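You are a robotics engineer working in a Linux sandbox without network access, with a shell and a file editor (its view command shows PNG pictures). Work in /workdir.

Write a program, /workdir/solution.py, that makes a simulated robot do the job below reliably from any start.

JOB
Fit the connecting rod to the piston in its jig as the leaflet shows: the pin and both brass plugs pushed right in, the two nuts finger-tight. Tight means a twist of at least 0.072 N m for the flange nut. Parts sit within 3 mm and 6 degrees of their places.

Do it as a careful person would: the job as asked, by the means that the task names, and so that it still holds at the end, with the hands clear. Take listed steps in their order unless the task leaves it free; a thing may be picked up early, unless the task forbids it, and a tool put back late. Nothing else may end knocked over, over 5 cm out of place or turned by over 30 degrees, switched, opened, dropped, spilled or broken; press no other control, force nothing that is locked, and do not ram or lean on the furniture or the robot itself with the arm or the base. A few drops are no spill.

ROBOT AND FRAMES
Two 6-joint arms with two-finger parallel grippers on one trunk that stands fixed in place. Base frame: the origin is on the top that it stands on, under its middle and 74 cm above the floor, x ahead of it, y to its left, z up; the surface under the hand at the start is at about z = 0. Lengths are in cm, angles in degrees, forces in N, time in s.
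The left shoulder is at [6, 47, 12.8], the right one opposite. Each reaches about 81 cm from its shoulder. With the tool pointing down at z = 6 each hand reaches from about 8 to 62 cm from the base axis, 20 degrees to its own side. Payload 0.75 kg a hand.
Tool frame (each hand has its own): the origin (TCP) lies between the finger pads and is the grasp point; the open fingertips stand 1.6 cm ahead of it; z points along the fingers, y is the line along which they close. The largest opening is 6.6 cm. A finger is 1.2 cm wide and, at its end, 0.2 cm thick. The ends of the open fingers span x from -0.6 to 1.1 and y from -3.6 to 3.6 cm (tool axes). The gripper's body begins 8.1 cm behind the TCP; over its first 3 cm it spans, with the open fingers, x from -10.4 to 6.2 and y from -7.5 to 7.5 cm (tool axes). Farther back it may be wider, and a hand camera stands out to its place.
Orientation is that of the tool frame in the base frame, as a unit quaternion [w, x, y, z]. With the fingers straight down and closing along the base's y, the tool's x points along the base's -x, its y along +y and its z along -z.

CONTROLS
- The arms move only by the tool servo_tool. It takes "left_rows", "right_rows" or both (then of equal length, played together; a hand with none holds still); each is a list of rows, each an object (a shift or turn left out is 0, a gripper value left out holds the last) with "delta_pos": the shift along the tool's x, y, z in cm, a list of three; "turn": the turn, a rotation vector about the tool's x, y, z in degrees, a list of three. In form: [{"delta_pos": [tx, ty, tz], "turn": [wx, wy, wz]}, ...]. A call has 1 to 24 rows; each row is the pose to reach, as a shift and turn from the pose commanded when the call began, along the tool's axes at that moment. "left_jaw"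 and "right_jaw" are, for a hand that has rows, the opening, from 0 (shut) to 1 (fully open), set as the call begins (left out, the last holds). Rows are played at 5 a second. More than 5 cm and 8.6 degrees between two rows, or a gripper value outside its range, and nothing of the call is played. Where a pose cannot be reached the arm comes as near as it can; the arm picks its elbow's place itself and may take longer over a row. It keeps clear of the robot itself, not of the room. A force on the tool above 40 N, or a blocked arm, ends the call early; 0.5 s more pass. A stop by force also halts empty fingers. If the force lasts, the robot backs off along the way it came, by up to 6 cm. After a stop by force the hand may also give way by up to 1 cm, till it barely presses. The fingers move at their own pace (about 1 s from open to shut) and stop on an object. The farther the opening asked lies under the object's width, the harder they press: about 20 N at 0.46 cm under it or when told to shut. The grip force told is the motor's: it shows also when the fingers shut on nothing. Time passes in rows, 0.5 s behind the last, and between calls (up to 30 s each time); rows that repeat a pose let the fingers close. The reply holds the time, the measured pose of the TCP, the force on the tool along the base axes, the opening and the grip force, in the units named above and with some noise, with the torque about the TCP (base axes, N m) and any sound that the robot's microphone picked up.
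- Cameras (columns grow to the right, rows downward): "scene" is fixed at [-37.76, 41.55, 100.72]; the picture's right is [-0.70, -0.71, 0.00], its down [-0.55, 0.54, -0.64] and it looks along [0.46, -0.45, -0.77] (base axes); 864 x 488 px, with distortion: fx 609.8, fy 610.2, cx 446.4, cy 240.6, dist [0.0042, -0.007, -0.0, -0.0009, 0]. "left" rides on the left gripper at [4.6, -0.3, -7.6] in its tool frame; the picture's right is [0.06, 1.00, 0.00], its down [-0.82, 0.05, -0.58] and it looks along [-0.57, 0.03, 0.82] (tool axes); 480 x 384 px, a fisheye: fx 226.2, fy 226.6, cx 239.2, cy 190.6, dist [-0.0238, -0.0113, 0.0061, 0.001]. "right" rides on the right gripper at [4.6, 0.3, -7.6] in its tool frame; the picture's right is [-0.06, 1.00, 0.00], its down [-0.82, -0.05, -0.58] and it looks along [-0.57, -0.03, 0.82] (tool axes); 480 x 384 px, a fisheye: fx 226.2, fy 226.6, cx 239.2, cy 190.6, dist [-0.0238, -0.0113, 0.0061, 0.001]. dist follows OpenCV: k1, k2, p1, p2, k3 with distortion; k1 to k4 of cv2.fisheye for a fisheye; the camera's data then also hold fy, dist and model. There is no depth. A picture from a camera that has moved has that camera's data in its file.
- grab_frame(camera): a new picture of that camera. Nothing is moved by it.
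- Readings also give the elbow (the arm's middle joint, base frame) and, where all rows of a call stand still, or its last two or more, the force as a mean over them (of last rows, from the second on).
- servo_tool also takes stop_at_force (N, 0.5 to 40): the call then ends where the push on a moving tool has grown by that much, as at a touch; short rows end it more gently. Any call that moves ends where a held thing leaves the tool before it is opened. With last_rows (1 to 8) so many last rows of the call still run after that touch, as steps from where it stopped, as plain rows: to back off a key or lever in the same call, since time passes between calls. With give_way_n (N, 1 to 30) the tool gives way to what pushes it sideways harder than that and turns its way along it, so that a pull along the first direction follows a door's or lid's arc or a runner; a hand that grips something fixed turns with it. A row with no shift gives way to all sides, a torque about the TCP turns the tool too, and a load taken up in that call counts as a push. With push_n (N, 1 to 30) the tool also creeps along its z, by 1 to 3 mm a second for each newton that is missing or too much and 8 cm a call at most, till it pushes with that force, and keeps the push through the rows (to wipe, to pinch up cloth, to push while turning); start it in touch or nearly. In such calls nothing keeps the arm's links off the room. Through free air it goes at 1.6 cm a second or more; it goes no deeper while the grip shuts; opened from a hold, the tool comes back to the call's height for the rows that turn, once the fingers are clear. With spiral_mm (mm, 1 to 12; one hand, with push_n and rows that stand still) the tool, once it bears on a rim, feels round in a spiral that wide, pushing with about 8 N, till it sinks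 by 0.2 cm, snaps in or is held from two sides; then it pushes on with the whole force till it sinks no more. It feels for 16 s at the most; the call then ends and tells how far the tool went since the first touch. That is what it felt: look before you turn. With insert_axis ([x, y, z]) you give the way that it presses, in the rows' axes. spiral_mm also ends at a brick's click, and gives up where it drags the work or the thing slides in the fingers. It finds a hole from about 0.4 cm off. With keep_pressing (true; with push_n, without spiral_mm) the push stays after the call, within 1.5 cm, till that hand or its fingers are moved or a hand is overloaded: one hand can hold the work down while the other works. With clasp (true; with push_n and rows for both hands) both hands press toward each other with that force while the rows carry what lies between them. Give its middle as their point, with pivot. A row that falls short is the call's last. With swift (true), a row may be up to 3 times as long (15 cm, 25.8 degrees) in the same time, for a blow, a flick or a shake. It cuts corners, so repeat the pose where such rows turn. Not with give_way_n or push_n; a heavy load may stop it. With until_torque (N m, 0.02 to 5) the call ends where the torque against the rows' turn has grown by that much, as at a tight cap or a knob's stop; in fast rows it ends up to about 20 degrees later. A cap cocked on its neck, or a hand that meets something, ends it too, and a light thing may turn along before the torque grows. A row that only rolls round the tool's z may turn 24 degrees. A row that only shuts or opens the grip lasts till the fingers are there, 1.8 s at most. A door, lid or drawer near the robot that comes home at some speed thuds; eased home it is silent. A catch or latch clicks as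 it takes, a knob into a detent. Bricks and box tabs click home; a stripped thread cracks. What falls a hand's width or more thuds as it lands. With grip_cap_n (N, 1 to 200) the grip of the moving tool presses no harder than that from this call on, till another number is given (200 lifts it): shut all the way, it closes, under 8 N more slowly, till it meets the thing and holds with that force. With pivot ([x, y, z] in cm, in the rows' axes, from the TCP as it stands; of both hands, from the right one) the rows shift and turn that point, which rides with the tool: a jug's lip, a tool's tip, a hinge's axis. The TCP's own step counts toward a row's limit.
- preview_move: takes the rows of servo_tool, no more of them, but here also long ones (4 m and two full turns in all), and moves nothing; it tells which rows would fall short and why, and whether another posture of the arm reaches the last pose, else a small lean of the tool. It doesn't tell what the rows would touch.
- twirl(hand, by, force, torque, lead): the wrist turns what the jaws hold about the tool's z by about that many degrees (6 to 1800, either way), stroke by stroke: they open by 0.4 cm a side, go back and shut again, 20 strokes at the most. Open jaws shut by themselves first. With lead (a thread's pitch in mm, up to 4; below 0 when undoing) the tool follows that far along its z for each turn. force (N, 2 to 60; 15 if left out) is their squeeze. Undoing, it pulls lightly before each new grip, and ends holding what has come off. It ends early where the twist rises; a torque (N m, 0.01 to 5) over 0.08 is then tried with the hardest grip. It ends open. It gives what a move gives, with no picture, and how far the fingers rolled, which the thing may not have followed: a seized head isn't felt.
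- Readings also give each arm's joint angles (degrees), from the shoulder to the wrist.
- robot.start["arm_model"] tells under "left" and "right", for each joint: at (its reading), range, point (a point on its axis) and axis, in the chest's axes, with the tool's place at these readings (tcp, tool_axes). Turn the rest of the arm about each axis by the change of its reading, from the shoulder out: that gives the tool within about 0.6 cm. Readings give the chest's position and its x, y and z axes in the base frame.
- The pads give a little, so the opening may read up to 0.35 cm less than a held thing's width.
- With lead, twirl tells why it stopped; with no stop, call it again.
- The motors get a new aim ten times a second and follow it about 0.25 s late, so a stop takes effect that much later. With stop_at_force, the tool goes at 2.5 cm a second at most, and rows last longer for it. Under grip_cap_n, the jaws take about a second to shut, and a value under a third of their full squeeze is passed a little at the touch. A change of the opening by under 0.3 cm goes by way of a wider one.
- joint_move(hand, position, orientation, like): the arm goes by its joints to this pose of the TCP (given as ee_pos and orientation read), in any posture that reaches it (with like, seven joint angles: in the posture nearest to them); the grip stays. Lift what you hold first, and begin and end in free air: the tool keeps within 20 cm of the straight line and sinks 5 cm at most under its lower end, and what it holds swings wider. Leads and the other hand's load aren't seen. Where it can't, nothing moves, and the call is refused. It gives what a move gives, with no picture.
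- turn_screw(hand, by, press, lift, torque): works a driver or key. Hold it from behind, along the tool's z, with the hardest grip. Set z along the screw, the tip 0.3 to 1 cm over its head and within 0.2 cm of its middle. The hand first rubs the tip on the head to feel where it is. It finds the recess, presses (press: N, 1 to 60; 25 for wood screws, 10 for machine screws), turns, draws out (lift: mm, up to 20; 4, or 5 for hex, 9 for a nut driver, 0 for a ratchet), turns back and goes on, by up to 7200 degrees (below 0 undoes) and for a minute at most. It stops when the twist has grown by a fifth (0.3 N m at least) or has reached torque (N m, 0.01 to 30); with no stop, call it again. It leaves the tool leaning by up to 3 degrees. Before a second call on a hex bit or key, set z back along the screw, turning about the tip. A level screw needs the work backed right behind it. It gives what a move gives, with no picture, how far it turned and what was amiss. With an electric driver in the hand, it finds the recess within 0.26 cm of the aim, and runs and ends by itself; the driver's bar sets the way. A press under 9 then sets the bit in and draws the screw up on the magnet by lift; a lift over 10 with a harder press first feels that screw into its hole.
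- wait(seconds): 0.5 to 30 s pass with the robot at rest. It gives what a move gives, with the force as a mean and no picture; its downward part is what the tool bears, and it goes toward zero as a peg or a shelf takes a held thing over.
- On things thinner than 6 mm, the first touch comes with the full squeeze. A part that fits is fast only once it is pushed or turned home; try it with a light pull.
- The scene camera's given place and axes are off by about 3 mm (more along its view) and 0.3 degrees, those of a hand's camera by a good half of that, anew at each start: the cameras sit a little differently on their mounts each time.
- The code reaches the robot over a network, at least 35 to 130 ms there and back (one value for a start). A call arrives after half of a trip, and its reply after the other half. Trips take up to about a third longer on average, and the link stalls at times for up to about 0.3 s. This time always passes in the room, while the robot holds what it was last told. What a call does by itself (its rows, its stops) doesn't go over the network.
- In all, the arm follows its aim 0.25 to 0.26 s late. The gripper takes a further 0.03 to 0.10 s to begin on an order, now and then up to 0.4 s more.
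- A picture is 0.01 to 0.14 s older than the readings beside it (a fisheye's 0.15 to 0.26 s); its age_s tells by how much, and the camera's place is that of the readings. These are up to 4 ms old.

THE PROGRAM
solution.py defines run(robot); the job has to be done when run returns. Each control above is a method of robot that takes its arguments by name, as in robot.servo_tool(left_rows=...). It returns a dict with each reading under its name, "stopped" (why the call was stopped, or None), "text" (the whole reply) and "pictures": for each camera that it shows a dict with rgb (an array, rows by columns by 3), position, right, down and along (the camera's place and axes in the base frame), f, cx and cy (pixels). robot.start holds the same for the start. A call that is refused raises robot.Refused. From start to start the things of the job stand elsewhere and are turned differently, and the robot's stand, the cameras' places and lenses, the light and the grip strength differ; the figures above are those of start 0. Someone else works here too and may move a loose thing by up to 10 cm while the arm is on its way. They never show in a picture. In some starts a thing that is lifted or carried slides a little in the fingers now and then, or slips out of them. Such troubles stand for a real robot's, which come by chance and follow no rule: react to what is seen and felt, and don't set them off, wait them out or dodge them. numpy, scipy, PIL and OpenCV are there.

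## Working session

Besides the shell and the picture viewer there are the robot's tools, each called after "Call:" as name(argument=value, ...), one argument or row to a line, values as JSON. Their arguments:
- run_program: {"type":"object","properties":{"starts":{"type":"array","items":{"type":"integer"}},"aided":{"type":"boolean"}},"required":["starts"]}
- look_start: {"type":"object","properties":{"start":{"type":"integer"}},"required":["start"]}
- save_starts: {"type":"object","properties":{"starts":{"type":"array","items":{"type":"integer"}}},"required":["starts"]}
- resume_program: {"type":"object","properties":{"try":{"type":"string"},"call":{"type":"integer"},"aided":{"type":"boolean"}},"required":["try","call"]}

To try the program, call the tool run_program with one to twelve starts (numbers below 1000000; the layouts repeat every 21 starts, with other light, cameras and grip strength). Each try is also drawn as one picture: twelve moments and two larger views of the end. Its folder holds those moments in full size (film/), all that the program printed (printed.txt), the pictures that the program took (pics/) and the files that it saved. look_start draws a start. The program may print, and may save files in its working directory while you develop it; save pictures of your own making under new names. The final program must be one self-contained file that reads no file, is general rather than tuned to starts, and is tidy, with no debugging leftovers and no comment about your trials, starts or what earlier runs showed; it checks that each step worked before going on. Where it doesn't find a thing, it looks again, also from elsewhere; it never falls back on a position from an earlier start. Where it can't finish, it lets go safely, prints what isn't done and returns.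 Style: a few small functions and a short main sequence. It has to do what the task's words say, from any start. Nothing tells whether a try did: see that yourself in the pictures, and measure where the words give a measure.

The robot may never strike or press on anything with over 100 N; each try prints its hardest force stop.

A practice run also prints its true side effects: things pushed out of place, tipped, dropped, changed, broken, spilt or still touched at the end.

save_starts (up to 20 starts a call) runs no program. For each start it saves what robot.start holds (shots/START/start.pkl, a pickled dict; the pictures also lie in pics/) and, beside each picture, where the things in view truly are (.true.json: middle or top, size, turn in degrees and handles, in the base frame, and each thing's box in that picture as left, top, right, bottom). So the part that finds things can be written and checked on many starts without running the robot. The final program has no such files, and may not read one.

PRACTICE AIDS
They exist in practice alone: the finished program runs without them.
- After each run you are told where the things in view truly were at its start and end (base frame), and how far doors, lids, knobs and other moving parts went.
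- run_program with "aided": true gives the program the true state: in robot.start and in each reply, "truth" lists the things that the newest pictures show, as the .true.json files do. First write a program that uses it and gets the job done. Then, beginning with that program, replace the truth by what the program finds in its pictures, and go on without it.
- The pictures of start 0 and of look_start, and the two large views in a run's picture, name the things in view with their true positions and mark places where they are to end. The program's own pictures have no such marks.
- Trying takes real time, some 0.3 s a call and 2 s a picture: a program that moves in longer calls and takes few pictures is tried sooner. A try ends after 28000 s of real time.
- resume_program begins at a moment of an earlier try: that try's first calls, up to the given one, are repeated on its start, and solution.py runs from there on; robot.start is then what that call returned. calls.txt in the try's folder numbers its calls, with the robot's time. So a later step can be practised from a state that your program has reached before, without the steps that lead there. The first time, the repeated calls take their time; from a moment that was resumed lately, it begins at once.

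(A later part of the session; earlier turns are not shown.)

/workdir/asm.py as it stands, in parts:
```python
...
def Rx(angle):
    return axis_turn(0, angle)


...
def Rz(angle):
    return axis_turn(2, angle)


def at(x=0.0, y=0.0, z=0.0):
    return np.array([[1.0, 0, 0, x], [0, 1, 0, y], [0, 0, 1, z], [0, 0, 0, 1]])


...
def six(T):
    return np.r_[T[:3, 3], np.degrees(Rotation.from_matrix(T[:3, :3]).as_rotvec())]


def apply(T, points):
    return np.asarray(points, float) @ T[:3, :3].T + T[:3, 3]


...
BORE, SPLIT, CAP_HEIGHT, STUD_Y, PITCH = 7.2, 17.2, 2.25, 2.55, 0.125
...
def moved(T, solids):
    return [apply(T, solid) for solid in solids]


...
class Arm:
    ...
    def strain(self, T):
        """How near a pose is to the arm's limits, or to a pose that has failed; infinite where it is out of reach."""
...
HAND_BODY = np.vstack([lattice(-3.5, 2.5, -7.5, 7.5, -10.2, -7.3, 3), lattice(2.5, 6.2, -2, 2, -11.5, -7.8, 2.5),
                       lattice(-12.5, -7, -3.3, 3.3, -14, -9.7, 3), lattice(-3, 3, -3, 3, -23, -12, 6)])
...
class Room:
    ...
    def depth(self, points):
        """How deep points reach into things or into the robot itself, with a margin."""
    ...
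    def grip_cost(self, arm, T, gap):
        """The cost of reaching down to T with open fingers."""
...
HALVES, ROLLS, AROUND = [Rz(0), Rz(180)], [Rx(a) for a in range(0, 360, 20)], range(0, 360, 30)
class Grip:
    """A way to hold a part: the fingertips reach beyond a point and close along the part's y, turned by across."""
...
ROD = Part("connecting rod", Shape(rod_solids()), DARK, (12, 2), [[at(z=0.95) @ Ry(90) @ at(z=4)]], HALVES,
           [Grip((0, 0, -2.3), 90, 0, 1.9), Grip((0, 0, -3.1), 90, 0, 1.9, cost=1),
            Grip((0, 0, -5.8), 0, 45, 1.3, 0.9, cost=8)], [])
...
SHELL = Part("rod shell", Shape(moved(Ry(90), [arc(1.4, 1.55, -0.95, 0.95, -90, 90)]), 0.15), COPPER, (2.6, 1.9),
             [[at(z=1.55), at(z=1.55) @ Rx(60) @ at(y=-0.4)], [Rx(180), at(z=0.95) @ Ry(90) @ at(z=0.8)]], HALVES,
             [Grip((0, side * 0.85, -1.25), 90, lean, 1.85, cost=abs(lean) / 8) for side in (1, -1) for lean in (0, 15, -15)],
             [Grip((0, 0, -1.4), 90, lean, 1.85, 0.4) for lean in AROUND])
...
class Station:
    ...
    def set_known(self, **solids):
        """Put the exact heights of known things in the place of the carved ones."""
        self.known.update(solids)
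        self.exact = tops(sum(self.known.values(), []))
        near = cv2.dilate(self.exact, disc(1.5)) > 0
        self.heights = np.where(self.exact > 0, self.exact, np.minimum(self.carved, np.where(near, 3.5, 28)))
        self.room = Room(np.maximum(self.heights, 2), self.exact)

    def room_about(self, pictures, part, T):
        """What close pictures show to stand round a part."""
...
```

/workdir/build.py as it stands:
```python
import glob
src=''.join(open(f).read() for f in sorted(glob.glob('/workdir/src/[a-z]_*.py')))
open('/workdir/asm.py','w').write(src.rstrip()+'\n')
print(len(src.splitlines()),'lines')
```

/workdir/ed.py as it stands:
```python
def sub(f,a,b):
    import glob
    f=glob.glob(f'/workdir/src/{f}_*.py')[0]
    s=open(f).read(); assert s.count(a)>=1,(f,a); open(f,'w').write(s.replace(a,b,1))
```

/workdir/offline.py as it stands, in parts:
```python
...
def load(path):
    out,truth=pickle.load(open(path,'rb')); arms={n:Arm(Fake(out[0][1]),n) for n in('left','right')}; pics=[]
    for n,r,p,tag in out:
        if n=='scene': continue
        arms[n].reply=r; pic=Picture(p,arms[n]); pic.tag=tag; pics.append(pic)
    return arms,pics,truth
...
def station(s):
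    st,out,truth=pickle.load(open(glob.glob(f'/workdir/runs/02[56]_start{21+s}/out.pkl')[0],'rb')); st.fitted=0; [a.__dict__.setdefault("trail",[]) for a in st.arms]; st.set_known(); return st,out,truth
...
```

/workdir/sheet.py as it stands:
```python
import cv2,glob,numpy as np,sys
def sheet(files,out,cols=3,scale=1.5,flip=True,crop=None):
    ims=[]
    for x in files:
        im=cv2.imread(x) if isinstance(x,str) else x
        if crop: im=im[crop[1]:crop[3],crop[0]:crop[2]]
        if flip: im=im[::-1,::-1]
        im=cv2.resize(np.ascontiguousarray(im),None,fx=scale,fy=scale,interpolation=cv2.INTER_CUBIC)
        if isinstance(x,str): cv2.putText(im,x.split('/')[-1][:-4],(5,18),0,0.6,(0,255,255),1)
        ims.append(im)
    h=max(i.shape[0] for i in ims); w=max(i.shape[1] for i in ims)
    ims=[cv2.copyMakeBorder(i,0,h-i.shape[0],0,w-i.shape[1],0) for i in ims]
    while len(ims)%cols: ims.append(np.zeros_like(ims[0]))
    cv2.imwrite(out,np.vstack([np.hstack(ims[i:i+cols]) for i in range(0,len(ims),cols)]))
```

View /workdir/tmp/a.png

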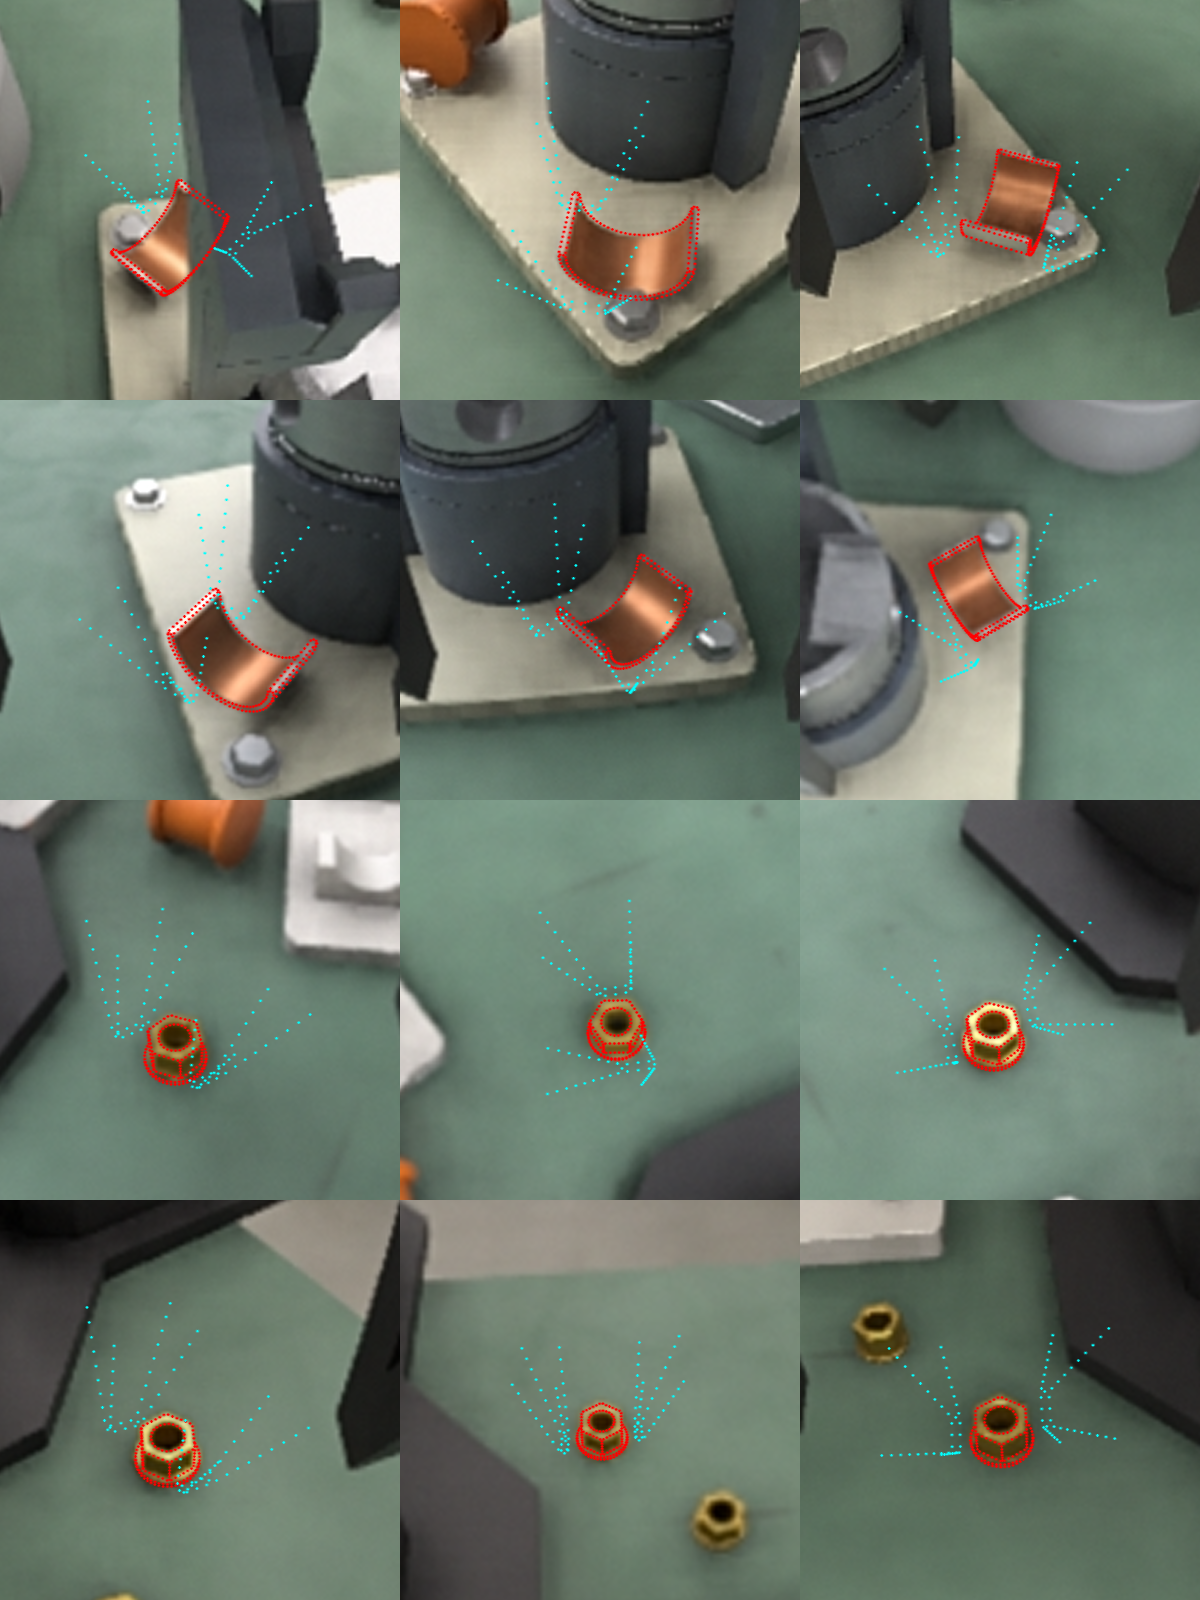

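```bash
cd /workdir && python - <<'EOF'
from ed import sub
sub('g','''             [Grip((0, 0, -1.4), 90, lean, 1.85, 0.4) for lean in AROUND])''','''             [Grip((0, 0, -1.4), 90, lean, 1.85, 0.4) for lean in AROUND]
             + [Grip((0, 0, 0), 0, lean, 3, 0.7, cost=4) for lean in (0, 30, -30, 50, -50)])''')
sub('g','''[Grip((0, 0, 0.35), 0, lean, 1.3, cost=1) for lean in (20, -20)]''','''[Grip((0, 0, 0.25 + abs(lean) / 150), 0, lean, 1.3, cost=abs(lean) / 20) for lean in (20, -20, 35, -35, 50, -50)]''')
EOF
python build.py; python t_one.py "[(2,'SHELL'),(16,'SHELL'),(0,'NUT'),(17,'NUT'),(10,'PLUG'),(12,'PLUG'),(13,'PLUG'),(14,'PIN')]" | sed 's/np.float64//g' | awk '/in jig/{n=0} n++<3'
```

```text
1534 lines
2 rod shell in jig [ 4.86  4.15  2.51 -0.12 -0.07 43.44] true [9.7, -5.3, 1.8] 0 floor 0.96
   30.8 left 21 body 19.4 14.6 exact [(-0.69), (-3.25)] dir [ 0.53 -0.56 -0.64] y [0.73 0.69 0.  ]
   38.4 left 22 body 24.0 17.0 exact [(-0.21), (-2.84)] dir [ 0.53 -0.56 -0.64] y [-0.73 -0.69 -0.  ]
16 rod shell in jig [   4.91    2.95    2.64    0.2    -0.15 -144.52] true [11.0, -5.1, 1.8] 0 floor 1.09
   25.2 left 21 body 13.2 15.9 exact [(-0.82), (-2.61)] dir [ 0.45 -0.62 -0.64] y [0.81 0.58 0.  ]
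   25.6 left 20 body 13.1 12.6 exact [(-0.48), (-3.49)] dir [ 0.29 -0.4  -0.87] y [-0.81 -0.58 -0.  ]
0 flange nut in jig [-13.03  13.23  -0.04  -0.1   -0.11 -86.26] true [2.8, -18.1, 0.5] 0 floor -0.05
   0.0 right 0 body 0.0 0.0 exact [(-0.26), (-3.39)] dir [ 0.  0. -1.] y [ 0.07 -1.    0.  ]
   0.0 right 0 body 0.0 0.0 exact [(-0.26), (-3.39)] dir [ 0.  0. -1.] y [-0.07  1.   -0.  ]
0 flange nut in jig [-38.44  -4.21  -0.05   0.     0.11 -82.5 ] true [20.1, -43.5, 0.5] 0 floor -0.06
   10.9 right 3 body 6.3 5.5 exact [(-0.16), (-2.39)] dir [-0.35  0.45 -0.82] y [-0.79 -0.61  0.  ]
   19.8 right 1 body 13.0 11.5 exact [(-0.17), (-2.93)] dir [-0.13 -0.32 -0.94] y [ 0.92 -0.38 -0.  ]
17 flange nut in jig [-31.24  12.98  -0.03  -0.06  -0.05  11.14] true [3.1, -31.3, 0.5] 0 floor -0.05
   0.0 right 0 body 0.0 0.0 exact [(-0.26), (-3.39)] dir [ 0.  0. -1.] y [-0.98 -0.19 -0.  ]
   1.0 right 1 body 0.0 0.0 exact [(-0.18), (-2.95)] dir [ 0.32 -0.11 -0.94] y [0.33 0.94 0.  ]
17 flange nut in jig [ -34.71   16.69   -0.02   -0.07    0.12 -151.96] true [-0.6, -34.7, 0.5] 0 floor -0.03
   7.7 right 3 body 5.8 0.2 exact [(-0.18), (-2.41)] dir [-0.31 -0.49 -0.82] y [ 0.85 -0.53 -0.  ]
   17.6 right 1 body 11.8 9.6 exact [(-0.19), (-2.96)] dir [ 0.34 -0.01 -0.94] y [ 0.04  1.   -0.  ]
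10 pin plug in jig [30.15 12.81  0.5  -6.17 19.26 35.19] true [3.1, 35.1, 0.7] 20 floor -0.22
   20.2 left 6 body 5.9 0.0 exact [(0.01), (-2.76)] dir [-0.2   0.28 -0.94] y [ 0.81  0.59 -0.  ]
   34.1 left 7 body 17.6 14.8 exact [(0.03), (-2.45)] dir [ 0.36  0.07 -0.93] y [0.69 0.64 0.32]
10 pin plug in jig [ 13.07  10.91   0.62 -15.36  15.73  87.62] true [4.9, 18.0, 0.7] 20 floor -0.1
   0.0 left 0 body 0.0 0.0 exact [(-0.16), (-2.93)] dir [-0.34  0.01 -0.94] y [-0.02 -1.   -0.  ]
   0.0 left 2 body 0.0 0.0 exact [(-0.47), (-3.6)] dir [-0.  0. -1.] y [-0.02 -1.   -0.  ]
12 pin plug in jig [  32.29    2.99    0.58   10.53   30.57 -153.84] true [12.8, 32.5, 0.7] 20 floor -0.15
   2.9 left 8 body 0.1 0.1 exact [(-0.05), (-1.63)] dir [-0.49  0.36 -0.79] y [-0.85 -0.4   0.34]
   11.9 left 14 body 5.8 0.4 exact [(-0.29), (-1.37)] dir [-0.52  0.5  -0.69] y [-0.85 -0.4   0.34]
12 pin plug in jig [ 10.25  -6.17   0.95 -22.68 -88.03 -22.62] true [22.1, 10.5, 1.0] 90 floor -0.05
   3.0 left 21 body 0.0 0.0 exact [(-0.32), (-3.33)] dir [ 0.09 -0.15 -0.98] y [0.86 0.52 0.  ]
   3.0 left 22 body 0.0 0.0 exact [(-0.24), (-3.0)] dir [ 0.18 -0.29 -0.94] y [0.86 0.52 0.  ]
13 pin plug in jig [  34.54   12.6     0.67   24.25    8.89 -138.03] true [3.4, 34.5, 0.7] 20 floor -0.06
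   23.5 left 2 body 15.1 11.6 exact [(-0.06), (-2.9)] dir [ 0.26  0.19 -0.95] y [0.79 0.52 0.32]
   25.4 left 7 body 15.0 8.4 exact [(-0.03), (-2.51)] dir [ 0.16  0.33 -0.93] y [-0.79 -0.52 -0.32]
13 pin plug in jig [  13.4     8.3     0.71   15.27   24.66 -173.31] true [7.7, 13.3, 0.7] 20 floor -0.03
   3.2 right 8 body 1.5 0.6 exact [(-0.17), (-2.57)] dir [ 0.04  0.51 -0.86] y [-1.   -0.04 -0.07]
   12.2 left 2 body 11.7 0.0 exact [(-0.4), (-3.49)] dir [ 0.08 -0.16 -0.98] y [1.   0.04 0.07]
14 gudgeon pin in jig [18.42 -7.78  0.75  0.56 -0.66  7.82] true [23.6, 18.5, 0.8] 6 floor -0.09
   13.2 left 2 body 0.0 0.0 exact [(-0.34), (-3.52)] dir [-0.01  0.01 -1.  ] y [-0.99 -0.14  0.01]
   13.5 left 3 body 0.0 0.0 exact [(-0.17), (-2.8)] dir [ 0.05 -0.41 -0.91] y [ 0.99  0.14 -0.01]
```

```bash
cd /workdir && cat > t_two.py <<'EOF'
from offline import *
res=pickle.load(open('tmp/rec0.pkl','rb'))+pickle.load(open('tmp/rec1.pkl','rb'))
for s in (2,16):
    st,out,_=station(s); st.leads=[]; st.load=None; st.known[ROD.name]=st.known.pop('rod'); jig=st.jig; rod=jig@at(z=SPLIT); st.set_known(**{ROD.name:moved(rod,ROD.shape.solids)})
    print(six(jig))
    for (name,t,pics),r in zip(out[1:],[r for r in res if r[0]==s]):
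        if name!='rod shell': continue
        rows=[x for x in r[3] if norm(x[4][:2]-t['centre'][:2])<1.3]
        T=max(rows,key=lambda x:x[1])[3]; part=SHELL; room=st.room_about(pics,part,T)
        for side in (0,15,-15):
          for lean in range(-50,51,10):
            g=Grip((0,0,0),0,lean,3,.7)
            for turn in HALVES:
              tool=T@turn@Rx(side)@g.pose
              for arm in st.arms:
                c=room.grip_cost(arm,tool,3.9)
                if c<32:
                    d=room.depth(apply(tool,HAND_BODY))
                    print(s,side,lean,arm.name,round(c,1),'strain',round(arm.strain(tool),1),'depth',round(d.max(),2),HAND_BODY[d.argmax()],apply(tool,HAND_BODY[d.argmax()]))
EOF
python t_two.py
```

```text
[ 13.74 -10.33   0.     0.     0.    89.89]
2 0 50 left 26.8 strain 0.0 depth 3.76 [ 6.2 -2.  -7.8] [0.97 0.76 3.59]
2 15 -10 left 9.3 strain 0.0 depth 0.3 [ 6.2   2.   -9.65] [13.05 -7.66 14.05]
2 15 -10 right 9.3 strain 0.0 depth 0.3 [ 6.2   2.   -9.65] [13.05 -7.66 14.05]
2 -15 20 left 28.0 strain 0.0 depth 5.1 [-12.5  -1.1  -9.7] [17.28 -9.79 16.65]
2 -15 20 right 28.0 strain 0.0 depth 5.1 [-12.5  -1.1  -9.7] [17.28 -9.79 16.65]
2 -15 30 left 13.9 strain 0.0 depth 1.4 [ 6.2 -2.  -7.8] [2.57 0.89 7.46]
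2 -15 30 right 15.0 strain 0.0 depth 1.4 [ 6.2 -2.  -7.8] [2.57 0.89 7.46]
2 -15 40 left 26.0 strain 0.0 depth 2.79 [ 6.2 -2.  -7.8] [1.8  1.07 5.81]
2 -15 50 left 30.6 strain 0.0 depth 3.42 [ 6.2 -2.  -7.8] [1.23 1.   4.07]
[13.8  -9.93  0.    0.    0.   90.05]
16 0 -50 left 26.8 strain 0.0 depth 3.49 [-9.75  3.3  -9.7 ] [-0.32  4.93  1.76]
16 0 -40 left 22.0 strain 0.0 depth 2.05 [-3.5  4.5 -7.3] [ 2.42 -0.99  6.47]
16 0 -30 left 21.6 strain 4.2 depth 0.8 [-7.   3.3 -9.7] [1.39 2.51 8.18]
16 0 -30 right 25.6 strain 4.2 depth 0.8 [-7.   3.3 -9.7] [1.39 2.51 8.18]
16 0 -20 left 27.1 strain 0.0 depth 5.63 [ 6.2  2.  -7.8] [10.69 -8.3  12.82]
16 0 -20 right 27.1 strain 0.0 depth 5.63 [ 6.2  2.  -7.8] [10.69 -8.3  12.82]
16 0 20 left 24.6 strain 0.0 depth 3.36 [-7.  -3.3 -9.7] [10.03 -9.63 15.09]
16 0 20 right 24.6 strain 0.0 depth 3.36 [-7.  -3.3 -9.7] [10.03 -9.63 15.09]
16 0 30 left 29.6 strain 3.2 depth 4.91 [-9.75 -3.3  -9.7 ] [10.13 -9.77 16.84]
16 0 40 left 17.7 strain 0.0 depth 1.07 [ 6.2 -2.  -7.8] [3.34 2.02 5.54]
16 0 50 left 21.2 strain 0.0 depth 1.74 [ 2.5 -4.5 -7.3] [ 2.71 -1.4   6.24]
16 15 -10 left 24.1 strain 0.2 depth 4.69 [ 6.2  2.  -7.8] [13.77 -8.22 12.41]
16 15 -10 right 23.7 strain 0.0 depth 4.69 [ 6.2  2.  -7.8] [13.77 -8.22 12.41]
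16 15 50 left 29.4 strain 0.0 depth 3.27 [  2.5  -4.5 -10.2] [ 0.39 -0.32  6.75]
16 -15 20 left 21.0 strain 0.0 depth 2.58 [-9.75 -1.1  -9.7 ] [16.18 -8.41 15.87]
16 -15 20 right 21.0 strain 0.0 depth 2.58 [-9.75 -1.1  -9.7 ] [16.18 -8.41 15.87]
16 -15 30 left 7.6 strain 0.0 depth 0.3 [-12.5  -3.3  -9.7] [14.89 -9.3  18.54]
16 -15 30 right 7.5 strain 0.0 depth 0.3 [-12.5  -3.3  -9.7] [14.89 -9.3  18.54]
16 -15 40 left 8.5 strain 1.4 depth 0.2 [ 6.2 -2.  -7.8] [4.01 2.49 5.96]
16 -15 50 left 16.2 strain 0.0 depth 1.03 [ 6.2 -2.  -7.8] [3.43 2.51 4.22]
```

```bash
cd /workdir && python - <<'EOF'
from ed import sub
sub('g','''[Grip((0, 0, 0), 0, lean, 3, 0.7, cost=4) for lean in (0, 30, -30, 50, -50)])''','''[Grip((0, 0, 0), 0, lean, 3, 0.85, 4, roll) for lean in range(-40, 41, 10) for roll in (0, 15, -15)])''')
sub('g','''reach=0.0, cost=0.0):
        self.pose = at(*point) @ Rz(across)''','''reach=0.0, cost=0.0, roll=0):
        self.pose = at(*point) @ Rx(roll) @ Rz(across)''')
EOF
python build.py; python t_plan.py "(2,16)"
```

```text
1534 lines
 2 rod      r0    direct   1.8 seat  0.0  0.7s
 2 nut      l0    direct   inf seat  0.0 detour 0.0 pick 0.0 to [25.  -4.5  0. ] 0.4s
 2 nut      l0    direct   inf seat  0.0 detour 0.0 pick 0.0 to [25.  -4.5  0. ] 0.3s
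 2 rod cap  r0    direct   0.9 seat  0.0  0.3s
 2 d shell  l41   direct 114.7 seat  0.0 detour 20.3 pick 18.2 to [25.   -8.    1.55] 0.9s
 2 mandrel  r0    direct   0.1 seat  0.0  0.4s
 2 plug0    r0    direct   0.9 seat  0.9  0.4s
 2 plug180  r2    direct  14.1 seat  0.7 detour 0.2 pick 0.0 to [ 28.5  -11.5    0.68] 0.4s
 2 pin      r0    direct   3.3 seat  0.6  0.3s
 2 plug0    r0    direct   0.9 seat  0.9  0.3s
 2 plug180  r2    direct  14.1 seat  0.7 detour 0.2 pick 0.0 to [ 28.5  -11.5    0.68] 0.4s
16 rod      r0    direct   0.1 seat  0.0  0.9s
16 mandrel  l1    direct   inf seat  0.0 detour 0.7 pick 0.0 to [ 25.  -11.5   1.7] 0.4s
16 nut      l0    direct   inf seat  0.0 detour 0.0 pick 0.0 to [25.  -4.5  0. ] 0.4s
16 nut      r0    direct   3.1 seat  0.0  0.3s
16 d shell  l44   direct 119.9 seat  0.0 detour 15.0 pick 13.0 to [25.   -8.    1.55] 1.0s
16 pin      r0    direct   6.1 seat  0.7  0.3s
16 plug0    r0    direct   4.1 seat  2.5  0.3s
16 plug180  r1    direct  10.6 seat  0.7  0.3s
16 plug0    r1    direct   6.7 seat  2.5  0.3s
16 plug180  r1    direct  11.1 seat  0.7  0.3s
```

Call:
run_program(
  starts=[0,1,2,3,4,5,6,7,8,9],
  aided=true,
)

```text
start 0: the program ran to its end; ended at 2012 s after 913 calls; force stops 0; side effects: pn nut1 is still touched; picture: runs/029_start0/film.png
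truly, at the start (base frame, cm): connecting rod middle [30.3, 6.1, 9.0], turned -74.0 degrees; gudgeon pin middle [2.8, 20.1, 0.8], turned -11.0 degrees; pin plug middle [9.9, 5.4, 0.7], turned 93.0 degrees; pin plug middle [11.5, 32.6, 0.7], turned 94.0 degrees; rod shell middle [17.4, 7.5, 0.8], turned 124.0 degrees; setting mandrel middle [17.0, -35.0, 1.7], turned -5.0 degrees; rod cap middle [13.5, -19.4, 1.1], turned -42.0 degrees; flange nut middle [2.8, -18.1, 0.5], turned 156.0 degrees; flange nut middle [20.1, -43.4, 0.5], turned -81.0 degrees; leaflet middle [41.9, -36.0, 13.3], turned -82.0 degrees; mandrel holder middle [22.1, -32.6, 1.1], turned -72.0 degrees; nut holder middle [9.0, -34.0, 0.9], turned -90.0 degrees; blue bench bin middle [59.0, 42.0, 3.8], turned -87.0 degrees; pin holder middle [15.6, 21.7, 1.1], turned -73.0 degrees; piston middle [16.0, -5.0, 7.1], turned -90.0 degrees
truly, at the end (base frame, cm): connecting rod middle [16.0, -5.0, 13.3], turned -90.0 degrees; pin plug middle [16.1, -3.0, 7.2], turned 88.0 degrees; rod shell middle [16.0, -5.0, 16.4], turned -90.0 degrees; setting mandrel middle [16.0, -5.0, 17.2], turned 90.0 degrees; rod cap middle [16.0, -5.0, 18.3], turned -90.0 degrees; flange nut middle [2.8, -18.1, 0.5], turned 156.0 degrees; flange nut middle [19.7, -43.9, 5.7], turned -81.0 degrees; mandrel holder middle [22.1, -32.6, 1.1], turned -72.0 degrees; nut holder middle [9.0, -34.0, 0.9], turned -90.0 degrees; leaflet middle [41.9, -36.0, 13.3], turned -82.0 degrees; piston middle [16.0, -5.0, 7.1], turned -92.0 degrees; pin holder middle [15.6, 21.7, 1.1], turned -73.0 degrees; blue bench bin middle [59.0, 42.0, 3.8], turned -87.0 degrees
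Stopped because the nut could not be fitted. Not done: nut, nut

start 1: the program ran to its end; ended at 565 s after 205 calls; force stops 0; side effects: none; picture: runs/029_start1/film.png
truly, at the start (base frame, cm): connecting rod middle [8.6, -23.7, 9.0], turned 69.0 degrees; gudgeon pin middle [26.5, -33.4, 1.5], turned 164.0 degrees; pin plug middle [20.9, -20.2, 0.7], turned -173.0 degrees; pin plug middle [22.4, -40.8, 1.4], turned -41.0 degrees; rod shell middle [1.4, 18.3, 0.8], turned -136.0 degrees; setting mandrel middle [6.0, 26.2, 1.7], turned -113.0 degrees; rod cap middle [32.7, 9.7, 1.1], turned -51.0 degrees; flange nut middle [28.5, 21.5, 0.5], turned -33.0 degrees; flange nut middle [29.9, 25.3, 0.5], turned -97.0 degrees; piston middle [14.0, -10.0, 7.1], turned 90.0 degrees; nut holder middle [21.0, 19.0, 0.9], turned 90.0 degrees; mandrel holder middle [9.0, 14.0, 1.1], turned 90.0 degrees; rod holder middle [8.6, -23.7, 6.1], turned 69.0 degrees; pin holder middle [24.9, -36.3, 1.1], turned 53.0 degrees
truly, at the end (base frame, cm): connecting rod middle [14.0, -10.0, 13.3], turned 90.0 degrees; gudgeon pin middle [26.5, -33.4, 1.5], turned 164.0 degrees; pin plug middle [20.9, -20.2, 0.7], turned -173.0 degrees; pin plug middle [22.4, -40.8, 1.4], turned -41.0 degrees; rod shell middle [1.4, 18.3, 0.8], turned -136.0 degrees; setting mandrel middle [6.0, 26.2, 1.7], turned -113.0 degrees; rod cap middle [32.7, 9.7, 1.1], turned -51.0 degrees; flange nut middle [28.5, 21.5, 0.5], turned -33.0 degrees; flange nut middle [29.9, 25.3, 0.5], turned -97.0 degrees; pin holder middle [24.9, -36.3, 1.1], turned 53.0 degrees; rod holder middle [8.5, -24.2, 6.1], turned 70.0 degrees; nut holder middle [21.0, 19.0, 0.9], turned 90.0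 degrees
Stopped because the pin is not to be found. Not done: pin, plug, plug, rod shell, mandrel, rod cap, nut, nut

start 2: the program ran to its end; ended at 935 s after 420 calls; force stops 0; side effects: none; picture: runs/029_start2/film.png
truly, at the start (base frame, cm): connecting rod middle [-0.7, -26.0, 9.0], turned 115.0 degrees; gudgeon pin middle [29.4, -35.7, 0.8], turned -173.0 degrees; pin plug middle [28.5, -26.4, 0.7], turned -56.0 degrees; pin plug middle [31.7, -40.5, 0.7], turned 78.0 degrees; rod shell middle [9.7, -5.3, 1.8], turned -46.0 degrees; setting mandrel middle [19.9, -5.9, 2.7], turned 120.0 degrees; rod cap middle [21.3, 8.0, 1.1], turned -16.0 degrees; flange nut middle [30.8, 19.1, 0.5], turned -147.0 degrees; flange nut middle [15.0, 25.8, 0.5], turned 99.0 degrees; pin holder middle [22.0, -36.0, 1.1], turned 90.0 degrees; piston middle [14.0, -10.0, 7.1], turned 90.0 degrees; rod holder middle [-0.7, -26.0, 6.1], turned 115.0 degrees; nut holder middle [21.0, 19.0, 0.9], turned 90.0 degrees
truly, at the end (base frame, cm): connecting rod middle [14.0, -10.0, 13.3], turned 89.0 degrees; pin plug middle [14.0, -8.0, 7.2], turned 89.0 degrees; pin plug middle [14.0, -11.6, 7.2], turned -91.0 degrees; rod shell middle [9.7, -5.3, 1.8], turned -46.0 degrees; setting mandrel middle [19.9, -5.9, 2.7], turned 120.0 degrees; rod cap middle [21.3, 8.0, 1.1], turned -16.0 degrees; flange nut middle [30.8, 19.1, 0.5], turned -147.0 degrees; flange nut middle [15.0, 25.8, 0.5], turned 99.0 degrees; pin holder middle [22.0, -36.0, 1.1], turned 90.0 degrees; nut holder middle [21.0, 19.0, 0.9], turned 90.0 degrees; rod holder middle [-0.6, -26.4, 6.1], turned 115.0 degrees
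Stopped because the plug sticks in the bore. Not done: rod shell, mandrel, rod cap, nut, nut

start 3: the program ran to its end; ended at 1563 s after 824 calls; force stops 0; side effects: none; picture: runs/029_start3/film.png
truly, at the start (base frame, cm): connecting rod middle [22.9, 19.1, 9.0], turned -51.0 degrees; gudgeon pin middle [5.6, 24.6, 0.8], turned -88.0 degrees; pin plug middle [1.5, 17.6, 0.7], turned 107.0 degrees; pin plug middle [3.5, 34.0, 0.7], turned -147.0 degrees; rod shell middle [21.3, -11.7, 0.8], turned 52.0 degrees; setting mandrel middle [0.6, -18.4, 1.7], turned -157.0 degrees; rod cap middle [32.3, -6.1, 1.1], turned 177.0 degrees; flange nut middle [9.9, -19.2, 0.5], turned -29.0 degrees; flange nut middle [1.5, -25.2, 0.5], turned 124.0 degrees; rod holder middle [22.9, 19.1, 6.1], turned -51.0 degrees; leaflet middle [51.2, -21.1, 13.3], turned -98.0 degrees; piston middle [16.0, 0.0, 7.1], turned -90.0 degrees; mandrel holder middle [21.0, -24.0, 1.1], turned -90.0 degrees; pin holder middle [9.6, 24.7, 1.1], turned -87.0 degrees; nut holder middle [9.0, -29.0, 0.9], turned -90.0 degrees
truly, at the end (base frame, cm): connecting rod middle [16.0, 0.0, 13.3], turned -90.0 degrees; pin plug middle [16.0, -2.1, 7.2], turned -90.0 degrees; rod shell middle [16.0, 0.0, 16.4], turned -91.0 degrees; setting mandrel middle [16.0, 0.0, 17.2], turned -91.0 degrees; rod cap middle [16.0, 0.0, 18.3], turned 89.0 degrees; flange nut middle [13.4, 0.0, 19.9], turned 102.0 degrees; flange nut middle [18.5, 0.0, 19.9], turned 129.0 degrees; mandrel holder middle [21.0, -24.0, 1.1], turned -90.0 degrees; rod holder middle [22.6, 19.4, 6.1], turned -51.0 degrees; nut holder middle [9.0, -29.0, 0.9], turned -90.0 degrees; pin holder middle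 [9.6, 24.7, 1.1], turned -87.0 degrees; blue bench bin middle [59.0, 47.0, 3.8], turned -87.0 degrees; leaflet middle [51.2, -21.1, 13.3], turned -98.0 degrees

start 4: the program ran to its end; ended at 2815 s after 1275 calls; force stops 0; side effects: none; picture: runs/029_start4/film.png
truly, at the start (base frame, cm): connecting rod middle [28.3, 17.1, 9.0], turned -120.0 degrees; gudgeon pin middle [-6.2, 28.2, 0.8], turned 124.0 degrees; pin plug middle [9.1, 21.2, 0.7], turned -142.0 degrees; pin plug middle [-3.1, 34.7, 0.7], turned -112.0 degrees; rod shell middle [18.4, -12.6, 1.1], turned -93.0 degrees; setting mandrel middle [7.0, -32.6, 1.7], turned 28.0 degrees; rod cap middle [7.2, -15.3, 1.1], turned -65.0 degrees; flange nut middle [-7.7, -21.0, 0.5], turned 96.0 degrees; flange nut middle [9.8, -27.5, 0.5], turned -90.0 degrees; leaflet middle [34.4, -27.7, 13.3], turned -83.0 degrees; piston middle [11.0, 5.0, 7.1], turned -90.0 degrees; rod holder middle [28.3, 17.1, 6.1], turned -120.0 degrees; mandrel holder middle [16.0, -19.1, 1.1], turned -85.0 degrees; nut holder middle [4.0, -24.0, 0.9], turned -90.0 degrees; pin holder middle [3.0, 31.0, 1.1], turned -90.0 degrees
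truly, at the end (base frame, cm): connecting rod middle [11.0, 5.0, 13.3], turned 90.0 degrees; pin plug middle [11.0, 2.9, 7.2], turned -90.0 degrees; setting mandrel middle [11.0, 5.0, 17.2], turned -90.0 degrees; rod cap middle [11.0, 5.0, 18.3], turned -90.0 degrees; flange nut middle [24.4, 5.7, 0.7], turned -90.0 degrees; flange nut middle [8.5, 5.0, 19.9], turned 104.0 degrees; leaflet middle [34.4, -27.7, 13.3], turned -83.0 degrees; blue bench bin middle [54.0, 52.0, 3.8], turned -87.0 degrees; rod holder middle [27.9, 17.4, 6.1], turned -120.0 degrees; pin holder middle [3.0, 31.0, 1.1], turned -90.0 degrees; mandrel holder middle [16.0, -19.1, 1.1], turned -85.0 degrees
Stopped because the nut could not be fitted. Not done: nut

start 5: the program ran to its end; ended at 928 s after 408 calls; force stops 0; side effects: none; picture: runs/029_start5/film.png
truly, at the start (base frame, cm): connecting rod middle [33.5, 15.4, 9.0], turned -98.0 degrees; gudgeon pin middle [3.1, 25.1, 0.8], turned -36.0 degrees; pin plug middle [12.2, 10.9, 0.7], turned 37.0 degrees; pin plug middle [18.3, 35.6, 1.0], turned -11.0 degrees; rod shell middle [15.8, -19.7, 0.8], turned -90.0 degrees; setting mandrel middle [9.8, -12.7, 1.7], turned 122.0 degrees; rod cap middle [32.1, 4.1, 1.1], turned -34.0 degrees; flange nut middle [-0.5, -25.6, 0.5], turned -112.0 degrees; flange nut middle [3.5, -26.5, 0.5], turned 61.0 degrees; rod holder middle [33.5, 15.4, 6.1], turned -98.0 degrees; leaflet middle [51.5, -17.0, 13.3], turned -94.0 degrees; mandrel holder middle [21.0, -24.0, 1.1], turned -90.0 degrees; piston middle [16.0, 0.0, 7.1], turned -90.0 degrees; nut holder middle [9.0, -29.0, 0.9], turned -90.0 degrees; pin holder middle [15.2, 30.4, 1.1], turned -74.0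 degrees
truly, at the end (base frame, cm): connecting rod middle [16.0, 0.0, 13.3], turned -90.0 degrees; gudgeon pin middle [16.0, -0.5, 7.2], turned -88.0 degrees; pin plug middle [16.1, 7.7, 1.2], turned -91.0 degrees; rod shell middle [15.8, -19.7, 0.8], turned -90.0 degrees; setting mandrel middle [15.0, -14.6, 1.7], turned -137.0 degrees; rod cap middle [32.1, 4.1, 1.1], turned -34.0 degrees; flange nut middle [-0.5, -25.6, 0.5], turned -112.0 degrees; flange nut middle [3.5, -26.5, 0.5], turned 61.0 degrees; pin holder middle [15.2, 30.4, 1.1], turned -74.0 degrees; mandrel holder middle [21.0, -24.0, 1.1], turned -90.0 degrees; nut holder middle [9.0, -29.0, 0.9], turned -90.0 degrees; rod holder middle [33.2, 15.7, 6.1], turned -98.0 degrees
Stopped because the plug is not to be found. Not done: plug, rod shell, mandrel, rod cap, nut, nut

start 6: the program ran to its end; ended at 1331 s after 631 calls; force stops 0; side effects: none; picture: runs/029_start6/film.png
truly, at the start (base frame, cm): connecting rod middle [31.9, 16.9, 9.0], turned -61.0 degrees; gudgeon pin middle [1.8, 17.4, 0.8], turned 129.0 degrees; pin plug middle [12.1, 13.1, 0.7], turned -42.0 degrees; pin plug middle [14.3, 36.5, 0.7], turned 131.0 degrees; rod shell middle [7.5, -17.0, 0.8], turned -37.0 degrees; setting mandrel middle [18.4, -11.6, 1.7], turned -89.0 degrees; rod cap middle [22.6, -38.5, 1.1], turned -132.0 degrees; flange nut middle [12.1, -18.6, 0.5], turned 174.0 degrees; flange nut middle [13.5, -23.1, 0.5], turned 0.0 degrees; leaflet middle [49.5, -24.4, 13.3], turned -72.0 degrees; mandrel holder middle [21.0, -24.0, 1.1], turned -90.0 degrees; blue bench bin middle [59.0, 47.0, 3.8], turned -87.0 degrees; rod holder middle [31.9, 16.9, 6.1], turned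 -61.0 degrees; pin holder middle [11.7, 25.5, 1.1], turned -98.0 degrees; nut holder middle [9.0, -29.0, 0.9], turned -90.0 degrees
truly, at the end (base frame, cm): connecting rod middle [16.0, 0.0, 13.3], turned -90.0 degrees; gudgeon pin middle [16.0, 0.4, 7.2], turned 88.0 degrees; pin plug middle [11.2, -14.7, 0.7], turned -55.0 degrees; rod shell middle [7.5, -17.0, 0.8], turned -37.0 degrees; setting mandrel middle [18.4, -11.6, 1.7], turned -89.0 degrees; rod cap middle [22.6, -38.5, 1.1], turned -132.0 degrees; flange nut middle [12.1, -18.6, 0.5], turned 174.0 degrees; flange nut middle [13.5, -23.1, 0.5], turned 0.0 degrees; mandrel holder middle [21.0, -24.0, 1.1], turned -90.0 degrees; leaflet middle [49.5, -24.4, 13.3], turned -72.0 degrees; nut holder middle [9.0, -29.0, 0.9], turned -90.0 degrees; pin holder middle [11.7, 25.5, 1.1], turned -98.0 degrees; rod holder middle [31.6, 17.2, 6.1], turned -61.0 degrees
Stopped because the plug could not be fitted. Not done: plug, rod shell, mandrel, rod cap, nut, nut

start 7: the program ran to its end; ended at 545 s after 224 calls; force stops 0; side effects: none; picture: runs/029_start7/film.png
truly, at the start (base frame, cm): connecting rod middle [25.0, 22.8, 9.0], turned -109.0 degrees; gudgeon pin middle [7.5, 20.6, 1.2], turned 146.0 degrees; pin plug middle [11.9, 9.5, 0.7], turned 33.0 degrees; pin plug middle [4.1, 29.9, 0.7], turned -168.0 degrees; rod shell middle [26.5, 10.5, 0.8], turned 25.0 degrees; setting mandrel middle [22.1, -11.7, 1.7], turned -16.0 degrees; rod cap middle [3.1, -15.6, 1.1], turned 140.0 degrees; flange nut middle [14.3, -26.4, 0.5], turned -1.0 degrees; flange nut middle [3.2, -30.9, 1.7], turned 64.0 degrees; leaflet middle [50.1, -23.1, 13.3], turned -72.0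 degrees; rod holder middle [25.0, 22.8, 6.1], turned -109.0 degrees; piston middle [16.0, 0.0, 7.1], turned -90.0 degrees; mandrel holder middle [21.0, -24.0, 1.1], turned -90.0 degrees; pin holder middle [11.2, 20.3, 1.1], turned -102.0 degrees; nut holder middle [3.5, -27.3, 0.9], turned -126.0 degrees
truly, at the end (base frame, cm): connecting rod middle [16.0, 0.0, 13.3], turned 90.0 degrees; gudgeon pin middle [7.5, 20.6, 1.2], turned 146.0 degrees; pin plug middle [11.9, 9.5, 0.7], turned 33.0 degrees; pin plug middle [4.1, 29.9, 0.7], turned -168.0 degrees; rod shell middle [26.5, 10.5, 0.8], turned 25.0 degrees; setting mandrel middle [22.1, -11.7, 1.7], turned -16.0 degrees; rod cap middle [3.1, -15.6, 1.1], turned 140.0 degrees; flange nut middle [14.3, -26.4, 0.5], turned -1.0 degrees; flange nut middle [3.2, -30.9, 1.7], turned 64.0 degrees; rod holder middle [24.7, 23.1, 6.1], turned -109.0 degrees; mandrel holder middle [21.0, -24.0, 1.1], turned -90.0 degrees; leaflet middle [50.1, -23.1, 13.3], turned -72.0 degrees; nut holder middle [3.5, -27.3, 0.9], turned -126.0 degrees; pin holder middle [11.2, 20.3, 1.1], turned -102.0 degrees; blue bench bin middle [59.0, 47.0, 3.8], turned -87.0 degrees
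Stopped because the pin is not to be found. Not done: pin, plug, plug, rod shell, mandrel, rod cap, nut, nut

start 8: the program ran to its end; ended at 524 s after 213 calls; force stops 0; side effects: none; picture: runs/029_start8/film.png
truly, at the start (base frame, cm): connecting rod middle [4.7, -16.0, 9.0], turned 104.0 degrees; gudgeon pin middle [37.2, -24.8, 1.2], turned -161.0 degrees; pin plug middle [24.8, -18.9, 0.7], turned 73.0 degrees; pin plug middle [27.1, -43.4, 0.7], turned -175.0 degrees; rod shell middle [8.8, 25.0, 0.8], turned 63.0 degrees; setting mandrel middle [7.9, 11.2, 1.7], turned 66.0 degrees; rod cap middle [33.1, 37.3, 1.1], turned 148.0 degrees; flange nut middle [34.0, 21.6, 0.5], turned 25.0 degrees; flange nut middle [32.7, 26.4, 0.5], turned 1.0 degrees; nut holder middle [26.0, 24.0, 0.9], turned 90.0 degrees; pin holder middle [33.5, -28.7, 1.1], turned 90.0 degrees; mandrel holder middle [6.4, 20.7, 1.1], turned 120.0 degrees
truly, at the end (base frame, cm): connecting rod middle [19.0, -5.0, 13.3], turned -90.0 degrees; gudgeon pin middle [37.2, -24.8, 1.2], turned -161.0 degrees; pin plug middle [24.8, -18.9, 0.7], turned 73.0 degrees; pin plug middle [27.1, -43.4, 0.7], turned -175.0 degrees; rod shell middle [8.8, 25.0, 0.8], turned 63.0 degrees; setting mandrel middle [7.9, 11.2, 1.7], turned 66.0 degrees; rod cap middle [33.1, 37.3, 1.1], turned 148.0 degrees; flange nut middle [34.0, 21.6, 0.5], turned 25.0 degrees; flange nut middle [32.7, 26.4, 0.5], turned 1.0 degrees; pin holder middle [33.5, -28.7, 1.1], turned 90.0 degrees; nut holder middle [26.0, 24.0, 0.9], turned 90.0 degrees
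Stopped because the pin is not to be found. Not done: pin, plug, plug, rod shell, mandrel, rod cap, nut, nut

start 9: the program ran to its end; ended at 1332 s after 641 calls; force stops 0; side effects: none; picture: runs/029_start9/film.png
truly, at the start (base frame, cm): connecting rod middle [34.3, 15.5, 9.0], turned -84.0 degrees; gudgeon pin middle [-0.1, 26.3, 0.8], turned 57.0 degrees; pin plug middle [4.4, 19.7, 0.7], turned -175.0 degrees; pin plug middle [15.5, 35.8, 0.7], turned 19.0 degrees; rod shell middle [23.0, 12.1, 0.8], turned -3.0 degrees; setting mandrel middle [27.4, -31.1, 1.7], turned 60.0 degrees; rod cap middle [33.4, 3.4, 1.1], turned -176.0 degrees; flange nut middle [5.6, -19.4, 0.5], turned -69.0 degrees; flange nut middle [1.1, -27.4, 0.5], turned 114.0 degrees; piston middle [16.0, 0.0, 7.1], turned -90.0 degrees; rod holder middle [34.3, 15.5, 6.1], turned -84.0 degrees; leaflet middle [45.2, -24.9, 13.3], turned -79.0 degrees; mandrel holder middle [21.0, -24.0, 1.1], turned -90.0 degrees; pin holder middle [13.2, 26.0, 1.1], turned -118.0 degrees; blue bench bin middle [59.0, 47.0, 3.8], turned -87.0 degrees; nut holder middle [9.0, -29.0, 0.9], turned -90.0 degrees
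truly, at the end (base frame, cm): connecting rod middle [16.0, 0.0, 13.3], turned -90.0 degrees; pin plug middle [16.0, -1.9, 7.2], turned -90.0 degrees; pin plug middle [16.0, 1.9, 7.2], turned 90.0 degrees; setting mandrel middle [16.0, 0.0, 17.2], turned 90.0 degrees; rod cap middle [16.0, -0.1, 18.3], turned -90.0 degrees; flange nut middle [18.5, 0.0, 19.9], turned 74.0 degrees; flange nut middle [13.4, 0.0, 19.9], turned 131.0 degrees; leaflet middle [45.2, -24.9, 13.3], turned -79.0 degrees; mandrel holder middle [21.0, -24.0, 1.1], turned -90.0 degrees; pin holder middle [13.2, 26.0, 1.1], turned -118.0 degrees; nut holder middle [9.0, -29.0, 0.9], turned -90.0 degrees; rod holder middle [34.2, 15.5, 6.1], turned -84.0 degrees
```

```bash
cd /workdir; for s in 1 7 8; do echo == $s; sed -n '/STEP pin/,$p' runs/029_start$s/log.txt | grep -E "look for|spot|views|TROUBLE" | sed -E 's/ +/ /g' | awk '/spot/{ if ($6>0.1) print; next} {print}' | cut -c1-110 | head -24; done
```

```text
== 1
[74 138s] look for pin [34.25 10.25 0. ]
[74 138s] views left [0. 0. 0.]
[81 156s] spot pin 0.17 0.14 0 [ 22.12 16.54 0.45 -14.44 -14.39 87.7 ]
[81 156s] spot pin 0.12 0.16 0 [22.12 16.54 0.45 -0.02 -0. 88.71]
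[81 156s] look for pin [-7.5 -4.5 0. ]
[81 156s] views right [21.71 10.16 18.76]
[90 184s] spot pin 0.19 0.14 0 [ -7.78 -4.07 0.7 0.03 0.03 -78.94]
[90 184s] spot pin 0.19 0.14 0 [ -7.78 -4.07 0.71 0.04 -0.04 101.06]
[90 184s] spot pin 0.17 0.13 0 [ -7.96 -3.11 0.75 -0. -0.01 101.95]
[90 184s] look for pin [-8. -5.75 0. ]
[90 184s] views right [12.7 8.92 21.74]
[97 217s] spot pin 0.18 0.13 0 [ -7.75 -4.14 0.76 0.04 -0.05 102.78]
[97 217s] spot pin 0.17 0.13 0 [ -7.75 -4.14 0.76 0.05 0.04 -77.23]
[97 217s] spot pin 0.12 0.13 0 [ -7.75 -4.14 0.77 0.04 0.03 -77.29]
[97 217s] look for pin [ 6.5 -19.75 0. ]
[97 217s] views right [2.67 2.67 1.67]
[122 295s] look for pin [34. 10. 0.]
[122 295s] views left [0. 0. 0.]
[129 316s] look for pin [30.5 7.25 0. ]
[129 316s] views left [0.96 0. 0. ]
[137 341s] look for pin [31.5 8.25 0. ]
[137 341s] views left [0. 0. 0.]
[144 359s] look for pin [ 4. -25.25 0. ]
[144 359s] views right [3.67 2.67 0. ]
== 7
[94 166s] look for pin [ 42.5 -40.75 0. ]
[94 166s] views right [13.14 3.67 18.31]
[101 185s] look for pin [ 38.75 -58.75 0. ]
[101 185s] views right [0.48 0. 0.48]
[107 209s] look for pin [23.75 26.75 0. ]
[107 209s] views left [2.15 0.48 0. ]
[114 225s] look for pin [27.25 18.5 0. ]
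[114 225s] views left [0. 3.15 1.67]
[140 308s] look for pin [ 43.25 -49.75 0. ]
[140 308s] views right [0. 0. 6.48]
[147 332s] look for pin [ 15. -61.25 0. ]
[147 332s] views right [12.35 16.35 8.92]
[155 362s] look for pin [ 14.75 -59.75 0. ]
[155 362s] views right [12.42 18.08 8.92]
[163 388s] look for pin [ 6.25 58.5 0. ]
[163 388s] views left [11.66 3.67 23.67]
[189 433s] look for pin [15.25 61. 0. ]
[189 433s] views left [ 8.92 21.74 11.34]
[198 460s] look for pin [14.75 59.25 0. ]
[198 460s] views left [15.06 8.92 12.35]
[206 486s] look for pin [ 2. -17.25 0. ]
[206 486s] views right [1.67 3.15 0. ]
[214 508s] look for pin [14.5 57.75 0. ]
[214 508s] views left [15.68 8.92 20.46]
== 8
[89 147s] look for pin [10. 58. 0.]
[89 147s] views left [9.19 3.67 3.86]
[98 174s] look for pin [12.5 57.5 0. ]
[98 174s] views left [11.21 3.67 3.67]
[105 197s] look for pin [35. 38.25 0. ]
[105 197s] views left [0. 0. 0.]
[111 215s] look for pin [33.25 35.75 0. ]
[111 215s] views left [0. 0. 0.]
[135 272s] look for pin [-2.25 56.75 0. ]
[135 272s] views left [12.36 24.15 9.1 ]
[144 303s] look for pin [33. 35.5 0. ]
[144 303s] views left [0. 0. 0.]
[151 324s] look for pin [34.25 37.5 0. ]
[151 324s] views left [0. 0. 0.]
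[159 356s] spot pin 0.24 0.11 0 [27.84 25.91 0.58 -0.18 0.18 89.75]
[159 356s] spot pin 0.15 0.11 0 [ 26.38 27.08 0.63 0.18 -0.01 179.83]
[159 356s] look for pin [-2.75 58. 0. ]
[159 356s] views left [ 9.15 18.76 8.92]
[185 415s] look for pin [33.25 35.75 0. ]
[185 415s] views left [0. 0. 0.]
[192 435s] look for pin [34.75 38.25 0. ]
[192 435s] views left [1.67 0. 0. ]
[198 459s] spot pin 0.23 0.11 0 [ 27.77 25.81 0.58 10.48 -21.95 -89.07]
[198 459s] look for pin [14.25 56.75 0. ]
```

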